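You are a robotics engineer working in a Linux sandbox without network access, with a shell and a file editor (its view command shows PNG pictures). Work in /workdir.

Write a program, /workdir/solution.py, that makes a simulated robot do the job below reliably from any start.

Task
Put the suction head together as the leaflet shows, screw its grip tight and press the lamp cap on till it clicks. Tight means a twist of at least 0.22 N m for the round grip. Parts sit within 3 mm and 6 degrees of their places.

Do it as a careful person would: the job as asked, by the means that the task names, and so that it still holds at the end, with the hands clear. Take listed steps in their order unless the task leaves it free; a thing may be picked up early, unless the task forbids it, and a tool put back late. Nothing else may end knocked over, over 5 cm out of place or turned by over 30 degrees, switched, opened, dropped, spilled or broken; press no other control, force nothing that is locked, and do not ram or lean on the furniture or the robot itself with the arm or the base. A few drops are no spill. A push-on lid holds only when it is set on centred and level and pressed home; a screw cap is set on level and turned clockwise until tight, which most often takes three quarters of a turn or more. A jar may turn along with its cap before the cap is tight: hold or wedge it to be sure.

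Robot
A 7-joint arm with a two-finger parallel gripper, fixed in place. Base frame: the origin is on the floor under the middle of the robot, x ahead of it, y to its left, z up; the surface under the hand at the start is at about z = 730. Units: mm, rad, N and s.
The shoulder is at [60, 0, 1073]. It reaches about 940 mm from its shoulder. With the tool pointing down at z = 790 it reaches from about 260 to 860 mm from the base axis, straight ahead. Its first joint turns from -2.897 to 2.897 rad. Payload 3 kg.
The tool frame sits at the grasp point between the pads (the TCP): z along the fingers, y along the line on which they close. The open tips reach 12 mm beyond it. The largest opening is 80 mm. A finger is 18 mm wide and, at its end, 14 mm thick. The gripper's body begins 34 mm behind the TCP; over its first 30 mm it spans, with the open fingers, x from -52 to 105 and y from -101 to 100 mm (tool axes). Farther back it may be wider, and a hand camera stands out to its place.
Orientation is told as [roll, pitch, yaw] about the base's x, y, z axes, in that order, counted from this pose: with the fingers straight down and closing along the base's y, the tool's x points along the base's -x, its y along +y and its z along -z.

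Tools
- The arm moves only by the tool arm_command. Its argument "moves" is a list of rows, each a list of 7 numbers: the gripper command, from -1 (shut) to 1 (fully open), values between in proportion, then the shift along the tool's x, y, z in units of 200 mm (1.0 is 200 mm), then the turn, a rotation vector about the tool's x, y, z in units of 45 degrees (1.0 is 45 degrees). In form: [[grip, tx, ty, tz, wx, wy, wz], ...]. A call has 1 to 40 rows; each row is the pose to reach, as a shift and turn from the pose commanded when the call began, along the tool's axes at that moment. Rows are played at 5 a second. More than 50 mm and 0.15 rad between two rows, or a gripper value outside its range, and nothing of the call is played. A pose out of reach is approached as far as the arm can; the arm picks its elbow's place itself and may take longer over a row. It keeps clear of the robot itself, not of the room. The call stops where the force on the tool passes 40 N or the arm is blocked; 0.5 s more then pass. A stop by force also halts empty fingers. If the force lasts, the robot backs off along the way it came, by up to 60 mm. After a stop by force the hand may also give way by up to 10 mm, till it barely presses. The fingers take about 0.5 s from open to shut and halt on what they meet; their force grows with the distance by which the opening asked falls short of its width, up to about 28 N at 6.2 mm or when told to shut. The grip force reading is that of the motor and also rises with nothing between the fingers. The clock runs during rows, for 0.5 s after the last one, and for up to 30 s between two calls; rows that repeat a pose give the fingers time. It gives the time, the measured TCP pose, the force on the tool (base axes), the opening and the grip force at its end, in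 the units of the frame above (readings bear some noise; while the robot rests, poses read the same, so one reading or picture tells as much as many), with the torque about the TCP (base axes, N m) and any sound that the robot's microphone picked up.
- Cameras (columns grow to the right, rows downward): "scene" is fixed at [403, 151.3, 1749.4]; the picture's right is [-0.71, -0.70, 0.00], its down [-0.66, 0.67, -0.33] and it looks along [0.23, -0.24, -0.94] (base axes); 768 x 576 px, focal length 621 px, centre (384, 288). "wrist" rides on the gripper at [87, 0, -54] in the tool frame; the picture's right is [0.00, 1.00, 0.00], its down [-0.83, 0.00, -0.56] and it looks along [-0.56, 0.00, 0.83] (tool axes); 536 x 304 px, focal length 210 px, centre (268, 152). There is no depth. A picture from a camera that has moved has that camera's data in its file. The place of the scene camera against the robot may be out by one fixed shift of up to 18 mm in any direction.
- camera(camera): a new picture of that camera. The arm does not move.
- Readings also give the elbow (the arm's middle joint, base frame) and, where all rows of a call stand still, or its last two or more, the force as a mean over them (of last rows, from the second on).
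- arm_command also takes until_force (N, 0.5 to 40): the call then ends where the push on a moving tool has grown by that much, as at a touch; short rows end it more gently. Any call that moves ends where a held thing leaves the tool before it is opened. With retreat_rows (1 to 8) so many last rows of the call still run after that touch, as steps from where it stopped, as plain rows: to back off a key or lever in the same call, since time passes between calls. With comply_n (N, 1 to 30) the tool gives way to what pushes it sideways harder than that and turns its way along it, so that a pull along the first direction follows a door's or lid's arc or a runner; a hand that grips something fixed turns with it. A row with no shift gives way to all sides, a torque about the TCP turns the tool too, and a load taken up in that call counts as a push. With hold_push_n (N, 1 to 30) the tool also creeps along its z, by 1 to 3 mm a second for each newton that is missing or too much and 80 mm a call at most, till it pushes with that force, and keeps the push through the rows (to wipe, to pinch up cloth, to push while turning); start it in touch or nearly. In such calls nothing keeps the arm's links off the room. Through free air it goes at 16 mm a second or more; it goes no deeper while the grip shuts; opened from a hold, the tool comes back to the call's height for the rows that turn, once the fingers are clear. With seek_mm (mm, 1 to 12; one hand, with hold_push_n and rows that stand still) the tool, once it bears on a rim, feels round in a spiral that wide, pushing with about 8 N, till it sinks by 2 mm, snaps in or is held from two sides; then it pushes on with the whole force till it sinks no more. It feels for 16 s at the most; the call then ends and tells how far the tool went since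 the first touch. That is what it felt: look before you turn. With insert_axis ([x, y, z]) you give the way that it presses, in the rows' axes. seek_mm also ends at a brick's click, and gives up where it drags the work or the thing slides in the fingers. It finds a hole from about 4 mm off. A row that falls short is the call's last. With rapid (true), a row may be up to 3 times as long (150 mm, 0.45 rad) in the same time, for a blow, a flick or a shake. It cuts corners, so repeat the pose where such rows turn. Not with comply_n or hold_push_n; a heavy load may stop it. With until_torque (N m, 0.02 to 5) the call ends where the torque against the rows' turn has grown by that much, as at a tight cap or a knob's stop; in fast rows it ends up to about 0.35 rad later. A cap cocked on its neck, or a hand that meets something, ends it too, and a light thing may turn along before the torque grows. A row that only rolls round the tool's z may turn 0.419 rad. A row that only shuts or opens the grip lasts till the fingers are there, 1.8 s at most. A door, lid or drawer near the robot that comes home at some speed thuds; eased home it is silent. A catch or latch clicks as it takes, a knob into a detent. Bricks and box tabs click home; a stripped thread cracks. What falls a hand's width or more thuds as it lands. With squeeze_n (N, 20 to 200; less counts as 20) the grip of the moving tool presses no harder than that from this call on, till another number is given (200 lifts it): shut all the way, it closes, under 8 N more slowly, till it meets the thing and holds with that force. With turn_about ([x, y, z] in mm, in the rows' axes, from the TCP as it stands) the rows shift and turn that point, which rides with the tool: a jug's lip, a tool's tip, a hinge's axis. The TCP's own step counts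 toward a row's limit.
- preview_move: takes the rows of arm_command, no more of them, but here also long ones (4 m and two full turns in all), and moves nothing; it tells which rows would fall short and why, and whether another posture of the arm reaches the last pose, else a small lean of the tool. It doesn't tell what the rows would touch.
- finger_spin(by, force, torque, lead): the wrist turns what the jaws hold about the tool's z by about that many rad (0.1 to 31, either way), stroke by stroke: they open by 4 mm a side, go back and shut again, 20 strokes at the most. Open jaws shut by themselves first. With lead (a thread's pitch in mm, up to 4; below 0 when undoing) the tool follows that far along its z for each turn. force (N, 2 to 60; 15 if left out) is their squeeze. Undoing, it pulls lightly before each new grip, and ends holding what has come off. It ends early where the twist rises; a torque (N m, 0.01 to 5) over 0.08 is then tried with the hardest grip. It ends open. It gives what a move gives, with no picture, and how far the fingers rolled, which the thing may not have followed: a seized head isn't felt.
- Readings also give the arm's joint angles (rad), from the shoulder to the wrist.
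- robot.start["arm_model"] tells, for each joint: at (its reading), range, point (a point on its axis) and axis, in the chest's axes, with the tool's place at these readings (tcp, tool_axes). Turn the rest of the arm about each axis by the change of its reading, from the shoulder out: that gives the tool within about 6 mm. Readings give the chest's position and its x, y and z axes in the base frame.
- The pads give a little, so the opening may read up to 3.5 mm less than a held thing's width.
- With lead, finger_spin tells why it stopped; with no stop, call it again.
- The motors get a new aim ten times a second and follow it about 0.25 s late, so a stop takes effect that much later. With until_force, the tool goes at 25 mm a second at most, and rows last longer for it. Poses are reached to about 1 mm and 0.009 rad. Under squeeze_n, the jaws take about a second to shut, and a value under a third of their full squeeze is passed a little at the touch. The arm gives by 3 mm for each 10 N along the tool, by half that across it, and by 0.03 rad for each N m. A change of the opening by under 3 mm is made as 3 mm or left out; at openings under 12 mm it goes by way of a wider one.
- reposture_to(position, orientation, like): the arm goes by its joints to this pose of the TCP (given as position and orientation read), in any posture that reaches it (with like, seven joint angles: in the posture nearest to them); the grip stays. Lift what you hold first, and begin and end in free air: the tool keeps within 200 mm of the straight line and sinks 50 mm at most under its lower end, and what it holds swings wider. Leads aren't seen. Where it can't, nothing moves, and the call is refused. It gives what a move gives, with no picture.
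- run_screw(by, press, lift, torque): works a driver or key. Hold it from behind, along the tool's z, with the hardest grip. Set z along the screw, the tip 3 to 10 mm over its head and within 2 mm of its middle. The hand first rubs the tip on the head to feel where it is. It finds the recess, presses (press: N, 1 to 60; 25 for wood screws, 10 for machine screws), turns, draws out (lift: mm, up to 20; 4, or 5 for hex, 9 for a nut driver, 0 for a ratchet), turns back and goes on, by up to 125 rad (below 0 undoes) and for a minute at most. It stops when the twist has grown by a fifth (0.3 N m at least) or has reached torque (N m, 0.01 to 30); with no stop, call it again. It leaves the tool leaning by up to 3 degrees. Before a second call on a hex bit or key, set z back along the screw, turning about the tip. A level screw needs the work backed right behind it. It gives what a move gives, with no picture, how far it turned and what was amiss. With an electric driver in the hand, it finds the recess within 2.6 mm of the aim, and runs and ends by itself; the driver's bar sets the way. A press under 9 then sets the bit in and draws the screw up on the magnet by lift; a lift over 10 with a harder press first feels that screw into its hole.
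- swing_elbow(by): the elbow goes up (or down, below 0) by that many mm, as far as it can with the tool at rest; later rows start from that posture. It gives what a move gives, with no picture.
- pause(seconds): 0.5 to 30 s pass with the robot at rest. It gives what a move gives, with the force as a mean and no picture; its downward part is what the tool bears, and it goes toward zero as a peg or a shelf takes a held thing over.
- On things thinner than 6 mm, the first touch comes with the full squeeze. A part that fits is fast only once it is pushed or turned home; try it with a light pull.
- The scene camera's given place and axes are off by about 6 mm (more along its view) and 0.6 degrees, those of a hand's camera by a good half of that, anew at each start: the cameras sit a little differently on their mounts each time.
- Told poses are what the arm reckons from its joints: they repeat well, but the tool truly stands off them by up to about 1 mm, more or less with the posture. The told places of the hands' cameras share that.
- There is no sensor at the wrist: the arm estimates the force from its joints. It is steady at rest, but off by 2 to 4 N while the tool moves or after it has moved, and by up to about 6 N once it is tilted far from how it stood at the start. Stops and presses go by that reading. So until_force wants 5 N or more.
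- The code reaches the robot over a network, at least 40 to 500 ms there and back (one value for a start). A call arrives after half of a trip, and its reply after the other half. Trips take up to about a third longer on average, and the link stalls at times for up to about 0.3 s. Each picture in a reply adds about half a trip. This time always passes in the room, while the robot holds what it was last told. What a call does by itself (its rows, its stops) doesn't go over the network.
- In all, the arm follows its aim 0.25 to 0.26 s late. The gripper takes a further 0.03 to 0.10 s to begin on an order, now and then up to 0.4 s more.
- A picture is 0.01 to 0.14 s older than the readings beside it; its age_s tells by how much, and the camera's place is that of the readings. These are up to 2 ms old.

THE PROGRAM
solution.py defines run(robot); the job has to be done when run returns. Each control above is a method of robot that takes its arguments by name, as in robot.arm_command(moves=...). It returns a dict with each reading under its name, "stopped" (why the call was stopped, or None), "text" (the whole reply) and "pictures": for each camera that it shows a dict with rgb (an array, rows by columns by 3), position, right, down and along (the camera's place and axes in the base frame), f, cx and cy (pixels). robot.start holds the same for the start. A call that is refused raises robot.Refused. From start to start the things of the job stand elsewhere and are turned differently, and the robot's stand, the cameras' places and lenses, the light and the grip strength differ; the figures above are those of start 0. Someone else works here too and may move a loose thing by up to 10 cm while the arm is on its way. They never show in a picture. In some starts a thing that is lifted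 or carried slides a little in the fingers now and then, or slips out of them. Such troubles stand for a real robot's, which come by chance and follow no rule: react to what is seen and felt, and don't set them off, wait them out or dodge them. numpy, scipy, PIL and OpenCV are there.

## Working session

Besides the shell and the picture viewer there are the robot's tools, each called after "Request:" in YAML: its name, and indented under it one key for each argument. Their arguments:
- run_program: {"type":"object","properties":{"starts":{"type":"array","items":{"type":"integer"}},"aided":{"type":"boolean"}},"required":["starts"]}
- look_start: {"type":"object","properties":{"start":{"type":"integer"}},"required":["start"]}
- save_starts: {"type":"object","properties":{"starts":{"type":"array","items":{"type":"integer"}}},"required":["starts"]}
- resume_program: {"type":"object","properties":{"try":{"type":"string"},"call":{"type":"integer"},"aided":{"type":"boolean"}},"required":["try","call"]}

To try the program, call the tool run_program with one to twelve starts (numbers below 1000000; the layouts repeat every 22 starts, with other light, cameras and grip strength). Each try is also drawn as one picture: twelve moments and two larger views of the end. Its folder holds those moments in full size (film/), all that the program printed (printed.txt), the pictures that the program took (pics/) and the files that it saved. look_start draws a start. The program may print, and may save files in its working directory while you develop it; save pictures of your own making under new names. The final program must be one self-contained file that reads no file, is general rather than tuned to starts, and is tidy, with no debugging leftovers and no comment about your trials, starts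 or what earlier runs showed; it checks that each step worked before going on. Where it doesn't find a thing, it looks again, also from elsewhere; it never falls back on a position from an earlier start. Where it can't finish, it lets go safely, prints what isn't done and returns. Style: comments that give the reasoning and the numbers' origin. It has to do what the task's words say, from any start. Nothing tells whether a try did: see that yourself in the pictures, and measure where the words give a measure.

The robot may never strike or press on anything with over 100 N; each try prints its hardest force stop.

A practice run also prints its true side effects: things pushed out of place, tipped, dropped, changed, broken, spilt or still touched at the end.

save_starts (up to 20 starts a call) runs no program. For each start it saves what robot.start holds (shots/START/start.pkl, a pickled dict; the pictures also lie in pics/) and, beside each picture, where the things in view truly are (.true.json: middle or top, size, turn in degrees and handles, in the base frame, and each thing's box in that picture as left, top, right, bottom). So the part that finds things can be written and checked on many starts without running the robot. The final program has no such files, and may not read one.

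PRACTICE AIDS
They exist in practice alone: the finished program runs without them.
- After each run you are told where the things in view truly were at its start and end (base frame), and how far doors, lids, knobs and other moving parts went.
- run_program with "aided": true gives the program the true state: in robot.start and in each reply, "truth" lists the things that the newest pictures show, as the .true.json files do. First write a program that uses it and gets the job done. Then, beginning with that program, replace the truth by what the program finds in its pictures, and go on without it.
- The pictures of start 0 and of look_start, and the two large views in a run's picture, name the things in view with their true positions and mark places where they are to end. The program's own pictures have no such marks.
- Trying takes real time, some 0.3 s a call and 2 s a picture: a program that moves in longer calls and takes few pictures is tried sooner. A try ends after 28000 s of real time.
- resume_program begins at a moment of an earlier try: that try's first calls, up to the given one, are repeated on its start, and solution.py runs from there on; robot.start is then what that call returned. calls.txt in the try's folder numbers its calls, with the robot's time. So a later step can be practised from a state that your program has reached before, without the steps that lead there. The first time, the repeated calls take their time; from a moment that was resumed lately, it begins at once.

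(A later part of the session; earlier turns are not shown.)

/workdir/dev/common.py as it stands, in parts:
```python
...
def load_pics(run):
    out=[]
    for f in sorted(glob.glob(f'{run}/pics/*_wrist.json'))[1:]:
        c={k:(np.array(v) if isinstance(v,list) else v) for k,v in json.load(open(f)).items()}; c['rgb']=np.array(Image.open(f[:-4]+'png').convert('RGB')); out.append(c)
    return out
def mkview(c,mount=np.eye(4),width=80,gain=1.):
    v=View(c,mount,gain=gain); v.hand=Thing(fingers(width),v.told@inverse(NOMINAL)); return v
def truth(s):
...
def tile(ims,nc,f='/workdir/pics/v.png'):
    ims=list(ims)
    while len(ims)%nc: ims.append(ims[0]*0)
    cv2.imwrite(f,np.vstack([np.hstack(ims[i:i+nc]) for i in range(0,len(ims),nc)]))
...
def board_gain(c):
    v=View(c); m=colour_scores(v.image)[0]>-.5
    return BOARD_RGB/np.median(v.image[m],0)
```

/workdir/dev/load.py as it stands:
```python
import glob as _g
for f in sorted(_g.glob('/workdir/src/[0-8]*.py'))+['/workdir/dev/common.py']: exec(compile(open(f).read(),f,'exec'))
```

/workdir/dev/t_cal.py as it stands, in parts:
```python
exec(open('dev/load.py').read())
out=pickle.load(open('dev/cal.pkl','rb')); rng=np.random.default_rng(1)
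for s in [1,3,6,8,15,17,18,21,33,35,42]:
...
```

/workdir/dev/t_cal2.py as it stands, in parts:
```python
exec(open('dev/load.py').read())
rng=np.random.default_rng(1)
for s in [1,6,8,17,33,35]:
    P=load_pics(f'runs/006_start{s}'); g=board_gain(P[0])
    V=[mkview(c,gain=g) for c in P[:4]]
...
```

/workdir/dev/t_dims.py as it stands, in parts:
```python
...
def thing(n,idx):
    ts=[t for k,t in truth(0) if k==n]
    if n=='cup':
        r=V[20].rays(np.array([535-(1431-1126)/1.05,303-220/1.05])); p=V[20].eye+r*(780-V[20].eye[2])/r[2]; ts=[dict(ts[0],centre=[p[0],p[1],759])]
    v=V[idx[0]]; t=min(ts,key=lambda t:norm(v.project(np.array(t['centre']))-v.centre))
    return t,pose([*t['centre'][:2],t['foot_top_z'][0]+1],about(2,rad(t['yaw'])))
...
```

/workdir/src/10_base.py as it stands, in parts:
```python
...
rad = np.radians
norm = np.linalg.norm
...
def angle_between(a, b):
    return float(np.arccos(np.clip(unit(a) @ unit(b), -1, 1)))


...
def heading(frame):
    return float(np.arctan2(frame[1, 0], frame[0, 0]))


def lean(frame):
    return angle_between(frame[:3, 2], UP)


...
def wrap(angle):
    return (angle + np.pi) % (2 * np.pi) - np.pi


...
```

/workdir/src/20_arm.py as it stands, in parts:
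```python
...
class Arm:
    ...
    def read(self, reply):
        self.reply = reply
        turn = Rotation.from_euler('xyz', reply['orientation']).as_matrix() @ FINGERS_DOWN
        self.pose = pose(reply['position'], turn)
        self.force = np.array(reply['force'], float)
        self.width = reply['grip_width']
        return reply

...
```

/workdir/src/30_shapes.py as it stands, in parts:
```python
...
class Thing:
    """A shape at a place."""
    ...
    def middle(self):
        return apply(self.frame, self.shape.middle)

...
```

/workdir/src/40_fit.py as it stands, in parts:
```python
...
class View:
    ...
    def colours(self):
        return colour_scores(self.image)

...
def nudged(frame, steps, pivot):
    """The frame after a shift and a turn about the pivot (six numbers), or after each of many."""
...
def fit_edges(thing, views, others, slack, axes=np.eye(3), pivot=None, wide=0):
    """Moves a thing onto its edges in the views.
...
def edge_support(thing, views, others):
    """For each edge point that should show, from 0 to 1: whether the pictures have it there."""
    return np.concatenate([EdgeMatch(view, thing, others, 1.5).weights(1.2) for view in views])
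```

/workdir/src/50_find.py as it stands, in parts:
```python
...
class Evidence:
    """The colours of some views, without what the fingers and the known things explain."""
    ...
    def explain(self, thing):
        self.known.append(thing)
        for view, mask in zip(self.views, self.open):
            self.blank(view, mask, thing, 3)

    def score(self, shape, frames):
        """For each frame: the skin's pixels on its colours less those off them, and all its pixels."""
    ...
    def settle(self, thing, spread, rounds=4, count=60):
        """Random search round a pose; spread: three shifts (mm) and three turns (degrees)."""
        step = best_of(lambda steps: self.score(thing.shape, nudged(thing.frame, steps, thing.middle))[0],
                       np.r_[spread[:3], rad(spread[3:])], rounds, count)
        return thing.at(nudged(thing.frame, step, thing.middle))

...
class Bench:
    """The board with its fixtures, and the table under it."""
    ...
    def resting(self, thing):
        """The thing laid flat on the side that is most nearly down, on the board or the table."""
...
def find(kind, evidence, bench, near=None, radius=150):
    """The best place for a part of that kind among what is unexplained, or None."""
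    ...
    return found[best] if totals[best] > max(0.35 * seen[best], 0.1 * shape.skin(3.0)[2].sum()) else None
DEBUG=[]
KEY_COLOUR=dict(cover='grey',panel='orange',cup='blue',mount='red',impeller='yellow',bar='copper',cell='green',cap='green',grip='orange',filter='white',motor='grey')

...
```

```bash
cd /workdir; python3 - <<'E'
s=open('src/50_find.py').read()
s=s.replace('''DEBUG=[]
''','''

def merit(thing, evidence):
    """Edges that are there count for a pose and missing ones against it; colours count a little."""
    edges = edge_support(thing, evidence.views, evidence.known)
    return (edges - 0.3).sum() + evidence.score(thing.shape, thing.frame[None])[0][0] / 40


def pin_down(rough, evidence, bench):
    """The exact pose of a part found roughly: either end up, flat or leaning on something."""
    def fitted(thing, slack):
        return fit_edges(thing, evidence.views, evidence.known, slack, wide=5)

    flat = bench.resting(rough)
    turns = [(np.pi, 0, 0), (0, np.pi, 0), (0, 0, np.pi)]
    ways = [flat] + [flat.at(nudged(flat.frame, np.r_[0, 0, 0, flat.frame[:3, :3] @ turn], flat.middle))
                     for turn in (turns[:1] if flat.shape.round else turns)]
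    ways = [fitted(way, (2, 2, 0.5, 0, 0, 4)) for way in ways]
    leaning = [fitted(evidence.settle(way, (3, 3, 3, 10, 10, 3)), (2, 2, 2, 6, 6, 3)) for way in ways]
    leaning = [way for way in leaning if angle_between(way.frame[:3, 2], bench.resting(way).frame[:3, 2]) > rad(3)]
    DEBUG.append([(round(np.degrees(lean(w.frame))),round(merit(w,evidence))) for w in ways+leaning])
    return max([(merit(way, evidence), 1, n, way) for n, way in enumerate(ways)] +
               [(0.9 * merit(way, evidence), 0, n, way) for n, way in enumerate(leaning)])[-1]


DEBUG=[]
KIT=dict(cover=1,panel=2,cup=1,mount=1,impeller=1,bar=1,cell=5,cap=1,grip=1,filter=1,motor=1)
''')
open('src/50_find.py','w').write(s)
E
cat > dev/t_find.py <<'E'
exec(open('dev/load.py').read())
import sys
CAL=pickle.load(open('dev/cal.pkl','rb'))
for s in [int(a) for a in sys.argv[1:]]:
    P=load_pics(f'runs/006_start{s}'); g=board_gain(P[0]); M,CH=CAL[s]
    V=[mkview(c,M,gain=g) for c in P[:10]]; b=Bench(CH); t0=time.time()
    ev=Evidence(V,b.fixtures+[Thing(SHAPES['chassis'],CH,'chassis')]); TR=truth(s); ok=[]
    for kind,n in KIT.items():
        for _ in range(n):
            DEBUG.clear(); th=find(kind,ev,b)
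            if th is None: print('  ',kind,'NOT FOUND',DEBUG and DEBUG[-1][1:3]); continue
            d=DEBUG[-1]; th=pin_down(th,ev,b); sup=edge_support(th,V,ev.known).mean(); ev.explain(th)
            ts=[t for k,t in TR if k==kind]
            if not ts: print('  ',kind,'no truth',th.middle.round()); continue
            t=min(ts,key=lambda t:norm(th.middle-t['centre'])); e=th.middle-t['centre']; le=np.degrees(lean(th.frame))
            dy=0 if th.shape.round else np.degrees(wrap((heading(th.frame)-rad(t['yaw']))*(1 if kind=='cover' else 2)))
            if norm(e)>3 or abs(le-t['tilt'])>3 or abs(dy)>3 or t['tilt']: print('  ',kind,e.round(1),'lean',round(le),t['tilt'],'dyaw',round(dy),th.frame[:3,2].round(1),'score',round(d[1]),round(d[1]/d[2],2),'sup',round(sup,2),DEBUG[-1])
            else: ok.append(f'{kind}:{d[1]:.0f}/{d[1]/d[2]:.2f}')
    print(s,round(time.time()-t0,1),*ok,flush=True)
E
(python3 dev/t_find.py 1 3 6 8 15 17 > /tmp/a.txt 2>&1 & python3 dev/t_find.py 18 21 33 35 42 > /tmp/b.txt 2>&1; wait; cat /tmp/a.txt /tmp/b.txt)
```

```text
   panel [1.7 0.7 1.3] lean 180 0 dyaw -1 [-0. -0. -1.] score 3714 0.93 sup 0.67 [(180, 195), (0, 184), (0, 184), (180, 194)]
   panel [1.7 0.4 1.5] lean 180 0 dyaw 0 [ 0. -0. -1.] score 2281 0.94 sup 0.62 [(180, 172), (0, 163), (0, 164), (180, 172)]
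   cell NOT FOUND (np.float64(409.294644601404), np.float64(1414.5903889561596))
   cell NOT FOUND (np.float64(395.16185921291736), np.float64(756.6144019922137))
   cell NOT FOUND (np.float64(387.7558026461464), np.float64(752.3302661135909))
   cap [1.2 0.8 1.8] lean 180 0 dyaw 0 [-0. -0. -1.] score 674 0.86 sup 0.72 [(0, 65), (180, 66), (5, 73), (176, 70)]
   motor [ 21.  -53.9  10.4] lean 25 90 dyaw 0 [0.4 0.  0.9] score 733 0.84 sup 0.33 [(180, 9), (0, 11), (165, 13), (25, 22)]
1 31.0 cover:57149/0.83 cup:3375/0.81 mount:3606/0.89 impeller:4045/0.85 bar:4576/0.67 cell:944/0.45 cell:786/0.49 grip:3265/0.60 filter:2648/0.72
   cover [ 8.8 -3.2 -3.3] lean 95 0 dyaw -180 [ 1.  -0.2 -0.1] score 41342 0.8 sup 0.46 [(90, 1010), (90, 602), (90, 607), (90, 997), (95, 1286), (115, 819), (100, 864), (96, 1281)]
   panel [ 0.1 -0.6  1.3] lean 180 0 dyaw 0 [ 0.  0. -1.] score 3955 0.9 sup 0.63 [(180, 202), (0, 192), (0, 192), (180, 202)]
   panel [ 0.9 -0.5  1.2] lean 180 0 dyaw -1 [ 0.  0. -1.] score 2008 0.93 sup 0.69 [(180, 175), (0, 169), (0, 167), (180, 176)]
   bar [ 3.4 -2.1  2.2] lean 0 0 dyaw 0 [0. 0. 1.] score 3403 0.42 sup 0.72 [(0, 431), (180, 205), (180, 205), (0, 431), (161, 97), (149, 158)]
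   cell [ 2.5 -2.6  1.4] lean 90 90 dyaw 0 [-1.  -0.1  0. ] score 2426 0.85 sup 0.58 [(90, 130), (90, 128)]
   cell [ 3.8 -1.7  1.7] lean 0 0 dyaw 0 [0. 0. 1.] score 1173 0.53 sup 0.63 [(0, 127), (180, 105)]
   cell [ 3.7 -1.7  2.1] lean 0 0 dyaw 0 [-0.  0.  1.] score 1041 0.61 sup 0.66 [(180, 102), (0, 111)]
   cell [ 2.8 -1.3  2. ] lean 0 0 dyaw 0 [-0. -0.  1.] score 738 0.4 sup 0.6 [(180, 85), (0, 109)]
   cell NOT FOUND (np.float64(289.07589016079356), np.float64(1169.4421857860393))
   cap [ 2.8 -1.8  1.8] lean 180 0 dyaw 0 [ 0.  0. -1.] score 682 0.94 sup 0.73 [(180, 72), (0, 71)]
   grip [ 3.6 -1.2  1.1] lean 0 0 dyaw 0 [0. 0. 1.] score 2787 0.54 sup 0.64 [(0, 236), (180, 99), (173, 100)]
   motor NOT FOUND (np.float64(806.2925546745529), np.float64(2769.852696982629))
3 32.6 cup:4751/0.89 mount:2380/0.88 impeller:2900/0.81 filter:1452/0.74
   cover [1.1 3.6 2. ] lean 0 0 dyaw 0 [-0. -0.  1.] score 61837 0.88 sup 0.67 [(180, 1815), (0, 1332), (0, 2076), (180, 1814), (11, 902), (24, 1166)]
   panel [1.  3.5 1.2] lean 180 0 dyaw 0 [-0.  0. -1.] score 4044 0.92 sup 0.68 [(180, 220), (0, 207), (0, 206), (180, 221)]
   panel [1.2 3.2 1.4] lean 180 0 dyaw 0 [-0.  0. -1.] score 2734 0.96 sup 0.64 [(180, 195), (0, 180), (0, 185), (180, 193)]
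   cup [1.4 3.4 0.7] lean 0 0 dyaw 0 [-0. -0.  1.] score 6579 0.85 sup 0.71 [(180, 317), (0, 385)]
   mount [2.  3.9 0.5] lean 90 19 dyaw 0 [-0.6  0.8  0. ] score 2379 0.82 sup 0.42 [(90, 85), (90, 83), (98, 93), (82, 92)]
   impeller [1.6 3.2 1.7] lean 0 0 dyaw 0 [ 0. -0.  1.] score 1815 0.92 sup 0.65 [(180, 99), (0, 127), (173, 112), (5, 130)]
   bar [1.6 3.1 1.9] lean 0 0 dyaw -1 [0. 0. 1.] score 4229 0.68 sup 0.78 [(0, 421), (180, 204), (180, 205), (0, 421)]
   cell [2.7 2.8 0.3] lean 90 90 dyaw 0 [ 1. -0.  0.] score 1611 0.82 sup 0.53 [(90, 81), (90, 62), (94, 65)]
   cell [1.4 3.1 1.7] lean 0 0 dyaw 0 [-0. -0.  1.] score 1387 0.43 sup 0.61 [(180, 110), (0, 138)]
   cell [1.3 3.2 1.7] lean 0 0 dyaw 0 [0. 0. 1.] score 832 0.43 sup 0.65 [(0, 166), (180, 120)]
   cell NOT FOUND (np.float64(363.3459476206163), np.float64(988.4578646453729))
   cell NOT FOUND (np.float64(364.4302091391331), np.float64(873.8369991028521))
   cap [1.7 3.1 1.4] lean 180 0 dyaw 0 [ 0. -0. -1.] score 927 0.91 sup 0.77 [(180, 96), (0, 95)]
   grip [1.6 3.  1.1] lean 0 0 dyaw 0 [0. 0. 1.] score 3340 0.59 sup 0.59 [(0, 252), (180, 25), (172, 41)]
   filter [1.9 3.7 1.2] lean 0 0 dyaw 0 [0. 0. 1.] score 2339 0.74 sup 0.7 [(0, 161), (180, 161), (176, 172)]
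   motor [1.3 2.9 0.8] lean 0 0 dyaw 0 [0. 0. 1.] score 1736 0.4 sup 0.59 [(0, 181), (180, 13), (174, 65)]
6 34.2
   cover [2.2 0.3 2.1] lean 0 0 dyaw 0 [ 0. -0.  1.] score 51523 0.85 sup 0.67 [(180, 1770), (0, 1974), (0, 1374), (180, 1750), (19, 1137), (16, 891)]
   panel [ 1.2 -0.2  1.1] lean 180 0 dyaw -1 [-0. -0. -1.] score 4079 0.96 sup 0.65 [(180, 209), (0, 197), (0, 196), (180, 209)]
   panel [ 1.9 -0.3  1.3] lean 180 0 dyaw 0 [-0.  0. -1.] score 2349 0.96 sup 0.65 [(180, 173), (0, 163), (0, 165), (180, 174)]
   impeller [ 1.5 -1.   1.9] lean 21 18 dyaw 0 [-0.4  0.   0.9] score 2644 0.92 sup 0.73 [(180, 105), (0, 127), (156, 144), (21, 195)]
   bar [ 2.1 -1.   2.2] lean 0 0 dyaw 1 [0. 0. 1.] score 3441 0.78 sup 0.83 [(0, 720), (180, 439), (180, 438), (0, 719), (144, 186)]
   cell [ 2.7 -0.9  1.8] lean 0 0 dyaw 0 [0. 0. 1.] score 1715 0.66 sup 0.66 [(180, 106), (0, 128)]
   cell [ 2.7 -0.8  2. ] lean 0 0 dyaw 0 [ 0. -0.  1.] score 1592 0.48 sup 0.62 [(180, 132), (0, 157)]
   cell [ 3.  -0.8  1.9] lean 0 0 dyaw 0 [-0.  0.  1.] score 1219 0.51 sup 0.61 [(180, 94), (0, 114)]
   cell [ 2.9 -0.5  1.6] lean 0 0 dyaw 0 [-0.  0.  1.] score 604 0.5 sup 0.68 [(180, 55), (0, 62)]
   cell NOT FOUND (np.float64(0.0), np.float64(0.0))
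   cap [ 2.9 -0.9  1.7] lean 180 0 dyaw 0 [-0.  0. -1.] score 454 0.94 sup 0.77 [(180, 45), (0, 44), (175, 47)]
   grip [ 2.8 -0.2  1.2] lean 0 0 dyaw 0 [0. 0. 1.] score 1500 0.55 sup 0.62 [(0, 159), (180, 66), (141, 59)]
8 32.8 cup:8441/0.93 mount:2497/0.88 filter:2605/0.76 motor:603/0.61
   cover [ 7.6  1.5 -2.5] lean 95 0 dyaw 0 [ 1.   0.  -0.1] score 52298 0.85 sup 0.48 [(90, 1314), (90, 908), (90, 839), (90, 1319), (94, 1359), (109, 1038), (84, 1075), (95, 1554)]
   panel [-1.3  2.5  0.9] lean 180 0 dyaw -1 [-0. -0. -1.] score 4339 0.96 sup 0.62 [(180, 199), (0, 189), (0, 188), (180, 200)]
   panel [-0.1  2.6  0.8] lean 180 0 dyaw -1 [-0. -0. -1.] score 2663 0.98 sup 0.64 [(180, 186), (0, 173), (0, 174), (180, 185)]
   cup [0.3 0.3 0. ] lean 17 17 dyaw 0 [-0.3  0.   1. ] score 7102 0.81 sup 0.65 [(180, 214), (0, 194), (164, 311), (17, 371)]
   impeller [-0.3  0.9  0.4] lean 21 19 dyaw 0 [-0.4  0.   0.9] score 2625 0.88 sup 0.72 [(180, 113), (0, 152), (159, 154), (21, 202)]
   cell [2.4 1.1 0.6] lean 90 90 dyaw 0 [-1. -0.  0.] score 2164 0.85 sup 0.57 [(90, 116), (90, 111), (84, 98)]
   cell NOT FOUND (np.float64(292.99833032836034), np.float64(905.9011507771677))
   cell NOT FOUND (np.float64(235.1745072337747), np.float64(769.2926215426241))
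   cap [2.  1.7 1.4] lean 180 0 dyaw 0 [-0. -0. -1.] score 573 0.88 sup 0.64 [(180, 45), (0, 45)]
   filter [0.1 2.8 1.3] lean 180 0 dyaw 0 [-0. -0. -1.] score 1711 0.74 sup 0.6 [(0, 118), (180, 120)]
   motor NOT FOUND (np.float64(1209.0337291767992), np.float64(3921.1389320369544))
15 31.4 mount:2079/0.84 bar:5681/0.68 cell:1337/0.64 cell:908/0.46 grip:3867/0.58
   cover [-7.  6.  2.] lean 0 0 dyaw 0 [-0.  0.  1.] score 52015 0.75 sup 0.5 [(180, 1518), (0, 1011), (0, 1620), (180, 1477), (16, 984)]
   panel [-1.9 -0.3  1.1] lean 180 0 dyaw 0 [ 0. -0. -1.] score 4615 0.95 sup 0.66 [(180, 225), (0, 212), (0, 210), (180, 224)]
   panel [-1.4  0.9  0.9] lean 180 0 dyaw 1 [-0.  0. -1.] score 1952 0.87 sup 0.7 [(180, 201), (0, 194), (0, 195), (180, 201)]
   cup [-0.7 -0.4  0.4] lean 17 17 dyaw 0 [-0.2 -0.2  1. ] score 2036 0.54 sup 0.65 [(180, 70), (0, 96), (164, 113), (17, 140)]
   cell NOT FOUND (np.float64(-243.4663895278512), np.float64(942.9111206134751))
   cap [-0.1 -0.4  1.5] lean 180 0 dyaw 0 [ 0. -0. -1.] score 913 0.87 sup 0.77 [(180, 97), (0, 96)]
   filter [-1.6  0.6  1.6] lean 180 0 dyaw 0 [-0.  0. -1.] score 952 0.49 sup 0.62 [(0, 91), (180, 94)]
   motor NOT FOUND (np.float64(1133.089471587297), np.float64(4062.7075380883534))
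17 16.2 mount:2284/0.85 impeller:2967/0.83 bar:6718/0.79 cell:1322/0.62 cell:1148/0.58 cell:1092/0.48 cell:658/0.58 grip:1454/0.50
   cover [ 6.8 -3.2 -1.9] lean 95 0 dyaw 1 [ 1.  -0.1 -0.1] score 39080 0.73 sup 0.45 [(90, 827), (90, 387), (90, 392), (90, 822), (95, 1145), (106, 512), (109, 512), (95, 1135)]
   panel [-1.6 -0.3  1.1] lean 180 0 dyaw 0 [-0. -0. -1.] score 4210 0.95 sup 0.65 [(180, 202), (0, 189), (0, 188), (180, 202)]
   panel [-0.7 -0.1  0.8] lean 180 0 dyaw 1 [ 0.  0. -1.] score 1251 0.95 sup 0.71 [(0, 152), (180, 157), (180, 156), (0, 153)]
   impeller [-0.9 -2.2  2.1] lean 0 0 dyaw 0 [-0. -0.  1.] score 2967 0.79 sup 0.69 [(180, 157), (0, 246), (175, 169)]
   bar [ 1.3 -2.3  1.7] lean 0 0 dyaw 1 [0. 0. 1.] score 6074 0.75 sup 0.71 [(0, 568), (180, 280), (180, 280), (0, 570)]
   cell [ 2.7 -2.5  0.8] lean 90 90 dyaw 0 [1. 0. 0.] score 2087 0.86 sup 0.57 [(90, 113), (90, 89)]
   cell [ 1.7 -1.7  1.9] lean 0 0 dyaw 0 [-0. -0.  1.] score 1241 0.46 sup 0.55 [(180, 84), (0, 105), (177, 108)]
   cell [ 2.3 -1.9  1.3] lean 0 0 dyaw 0 [-0. -0.  1.] score 834 0.55 sup 0.66 [(180, 68), (0, 70)]
   cell NOT FOUND (np.float64(234.839646572304), np.float64(1042.2256899685513))
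   cap [ 0.8 -2.3  1.7] lean 180 0 dyaw 0 [-0. -0. -1.] score 639 0.87 sup 0.74 [(180, 67), (0, 66)]
   motor NOT FOUND (np.float64(387.89122401054163), np.float64(435.722966415511))
18 32.1 cup:8930/0.81 mount:2391/0.89 cell:812/0.44 grip:2095/0.48 filter:2763/0.72
   cover [ 7.6 -0.9 -1. ] lean 96 0 dyaw 180 [ 1.  -0.  -0.1] score 45791 0.86 sup 0.44 [(90, 1091), (90, 518), (90, 609), (90, 1092), (96, 1341), (84, 731), (114, 667), (97, 1288)]
   panel [ 0.6 -0.9  1.5] lean 180 0 dyaw -1 [-0. -0. -1.] score 3891 0.9 sup 0.69 [(180, 207), (0, 194), (0, 192), (180, 204)]
   panel [ 1.3 -0.9  1.7] lean 180 0 dyaw 0 [-0.  0. -1.] score 1907 0.97 sup 0.75 [(180, 183), (0, 176), (0, 176), (180, 183)]
   bar [ 1.9 -1.7  1.8] lean 0 0 dyaw -1 [0. 0. 1.] score 5182 0.74 sup 0.87 [(0, 599), (180, 341), (180, 341), (0, 599)]
   cell [ 2.  -1.5  0.9] lean 90 90 dyaw 0 [-1. -0.  0.] score 4377 0.88 sup 0.63 [(90, 237), (90, 216)]
   cell [ 2.2 -1.4  1.6] lean 0 0 dyaw 0 [0. 0. 1.] score 1280 0.53 sup 0.68 [(0, 150), (180, 121)]
   cell [ 2.  -1.4  2. ] lean 0 0 dyaw 0 [-0. -0.  1.] score 620 0.51 sup 0.71 [(180, 62), (0, 67)]
   cell NOT FOUND (np.float64(-120.24886994751827), np.float64(443.41669099605036))
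   cap [ 2.2 -1.6  0.1] lean 90 90 dyaw 0 [-0.2 -1.   0. ] score 472 0.87 sup 0.61 [(90, 35), (90, 34), (82, 34), (97, 33)]
   motor NOT FOUND (np.float64(867.4031769327144), np.float64(2980.094827914929))
21 31.6 cup:6709/0.92 mount:3000/0.88 impeller:1897/0.91 cell:1790/0.46 grip:3406/0.65 filter:1315/0.81
   cover [ 5.9  1.1 -3.2] lean 95 0 dyaw -1 [ 1.  -0.  -0.1] score 47508 0.8 sup 0.47 [(90, 1102), (90, 653), (90, 620), (90, 1103), (96, 1494), (110, 822), (108, 735), (95, 1495)]
   panel [-1.3  1.1  0.4] lean 180 0 dyaw 0 [ 0.  0. -1.] score 4359 0.94 sup 0.7 [(180, 232), (0, 219), (0, 217), (180, 231)]
   panel [-0.9  1.   0.5] lean 180 0 dyaw 1 [ 0. -0. -1.] score 2223 0.99 sup 0.73 [(180, 203), (0, 193), (0, 192), (180, 201)]
   cell NOT FOUND (np.float64(0.0), np.float64(0.0))
   cap [-0.9  1.3  0.6] lean 180 0 dyaw 0 [ 0.  0. -1.] score 506 0.82 sup 0.77 [(180, 57), (0, 56)]
   motor NOT FOUND (np.float64(449.3740008222192), np.float64(1269.519707855701))
33 33.0 cup:5377/0.96 mount:1962/0.85 impeller:3156/0.89 bar:5473/0.72 cell:2075/0.60 cell:1451/0.45 cell:1247/0.54 cell:1113/0.77 grip:3929/0.62 filter:1524/0.73
   panel [-2.2  0.2  1.2] lean 180 0 dyaw 0 [ 0.  0. -1.] score 4518 0.92 sup 0.72 [(180, 242), (0, 228), (0, 231), (180, 243)]
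   panel [-2.   0.2  1.2] lean 180 0 dyaw 2 [-0.  0. -1.] score 1341 0.86 sup 0.73 [(180, 186), (0, 182), (0, 181), (180, 187)]
   bar [-2.8  0.8  1.8] lean 0 0 dyaw 0 [0. 0. 1.] score 4861 0.59 sup 0.85 [(0, 578), (180, 303), (180, 303), (0, 578)]
   cell [-2.7  0.4  1.3] lean 0 0 dyaw 0 [-0. -0.  1.] score 1091 0.58 sup 0.7 [(180, 118), (0, 149)]
   cell NOT FOUND (np.float64(898.8812252918347), np.float64(3066.0319916275175))
   cell [-2.5  0.4  1.6] lean 0 0 dyaw 0 [0. 0. 1.] score 926 0.37 sup 0.67 [(0, 157), (180, 121)]
   cell NOT FOUND (np.float64(767.4721573318217), np.float64(2707.8011777565393))
   cap [-94.2 271.9   1.3] lean 0 0 dyaw 0 [ 0. -0.  1.] score 485 0.42 sup 0.37 [(180, 19), (0, 20)]
35 34.0 cover:45422/0.77 cup:8755/0.86 mount:4064/0.91 impeller:3444/0.88 cell:1391/0.67 grip:2299/0.58 filter:2867/0.70 motor:540/0.54
   panel [ 2.2 -1.9  1.8] lean 180 0 dyaw 0 [ 0. -0. -1.] score 3905 0.94 sup 0.72 [(180, 219), (0, 209), (0, 209), (180, 220)]
   panel [ 2.1 -2.   1.9] lean 180 0 dyaw 1 [ 0. -0. -1.] score 2180 0.99 sup 0.69 [(180, 178), (0, 170), (0, 170), (180, 175)]
   impeller [ 2.4 -1.4  1.3] lean 21 20 dyaw 0 [-0.4  0.   0.9] score 2885 0.85 sup 0.73 [(180, 140), (0, 178), (159, 173), (21, 244)]
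   cell NOT FOUND (np.float64(957.001866331989), np.float64(2932.2583857167556))
   cell NOT FOUND (np.float64(985.5751231527119), np.float64(2911.644121444441))
   cell NOT FOUND (np.float64(989.7615905670402), np.float64(2912.847732838874))
   cap [ 13.2 -36.1   2.1] lean 175 0 dyaw 0 [ 0.1  0.  -1. ] score 474 0.42 sup 0.41 [(180, 23), (0, 23), (175, 28), (4, 24)]
   filter [ 2.4 -1.9  1.6] lean 180 0 dyaw 0 [-0. -0. -1.] score 1872 0.76 sup 0.66 [(0, 147), (180, 153)]
   motor [   9.1 -623.8   14.3] lean 0 90 dyaw 0 [0. 0. 1.] score 582 0.62 sup 0.51 [(180, 13), (0, 37), (152, 31), (28, 39)]
42 31.4 cover:52679/0.86 cup:7674/0.94 mount:2703/0.83 bar:5314/0.73 cell:1746/0.70 cell:1063/0.51 grip:4008/0.64
```

```bash
cd /workdir; cat > dev/t_map.py <<'E'
exec(open('dev/load.py').read())
import sys
CAL=pickle.load(open('dev/cal.pkl','rb')); ims=[]
for a in sys.argv[1:]:
    s,i,c=a.split(','); s=int(s); P=load_pics(f'runs/006_start{s}'); g=board_gain(P[0]); M,CH=CAL[s]
    v=mkview(P[int(i)],M,gain=g); ev=Evidence([v],Bench(CH).fixtures+[Thing(SHAPES['chassis'],CH)])
    m=((v.colours[list(COLOURS).index(c)]+1)*127).astype(np.uint8); m=np.dstack([m]*3); m[ev.open[0]==0]=(90,0,0)
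    ims+=[cv2.resize(x[::-1,::-1],None,fx=1.4,fy=1.4) for x in (np.clip(v.image*1.3,0,255).astype(np.uint8)[...,::-1],m)]
tile(ims,2)
E
python3 dev/t_map.py 1,5,green 35,5,green 3,8,grey 42,9,grey
```

```text
(no output)
```

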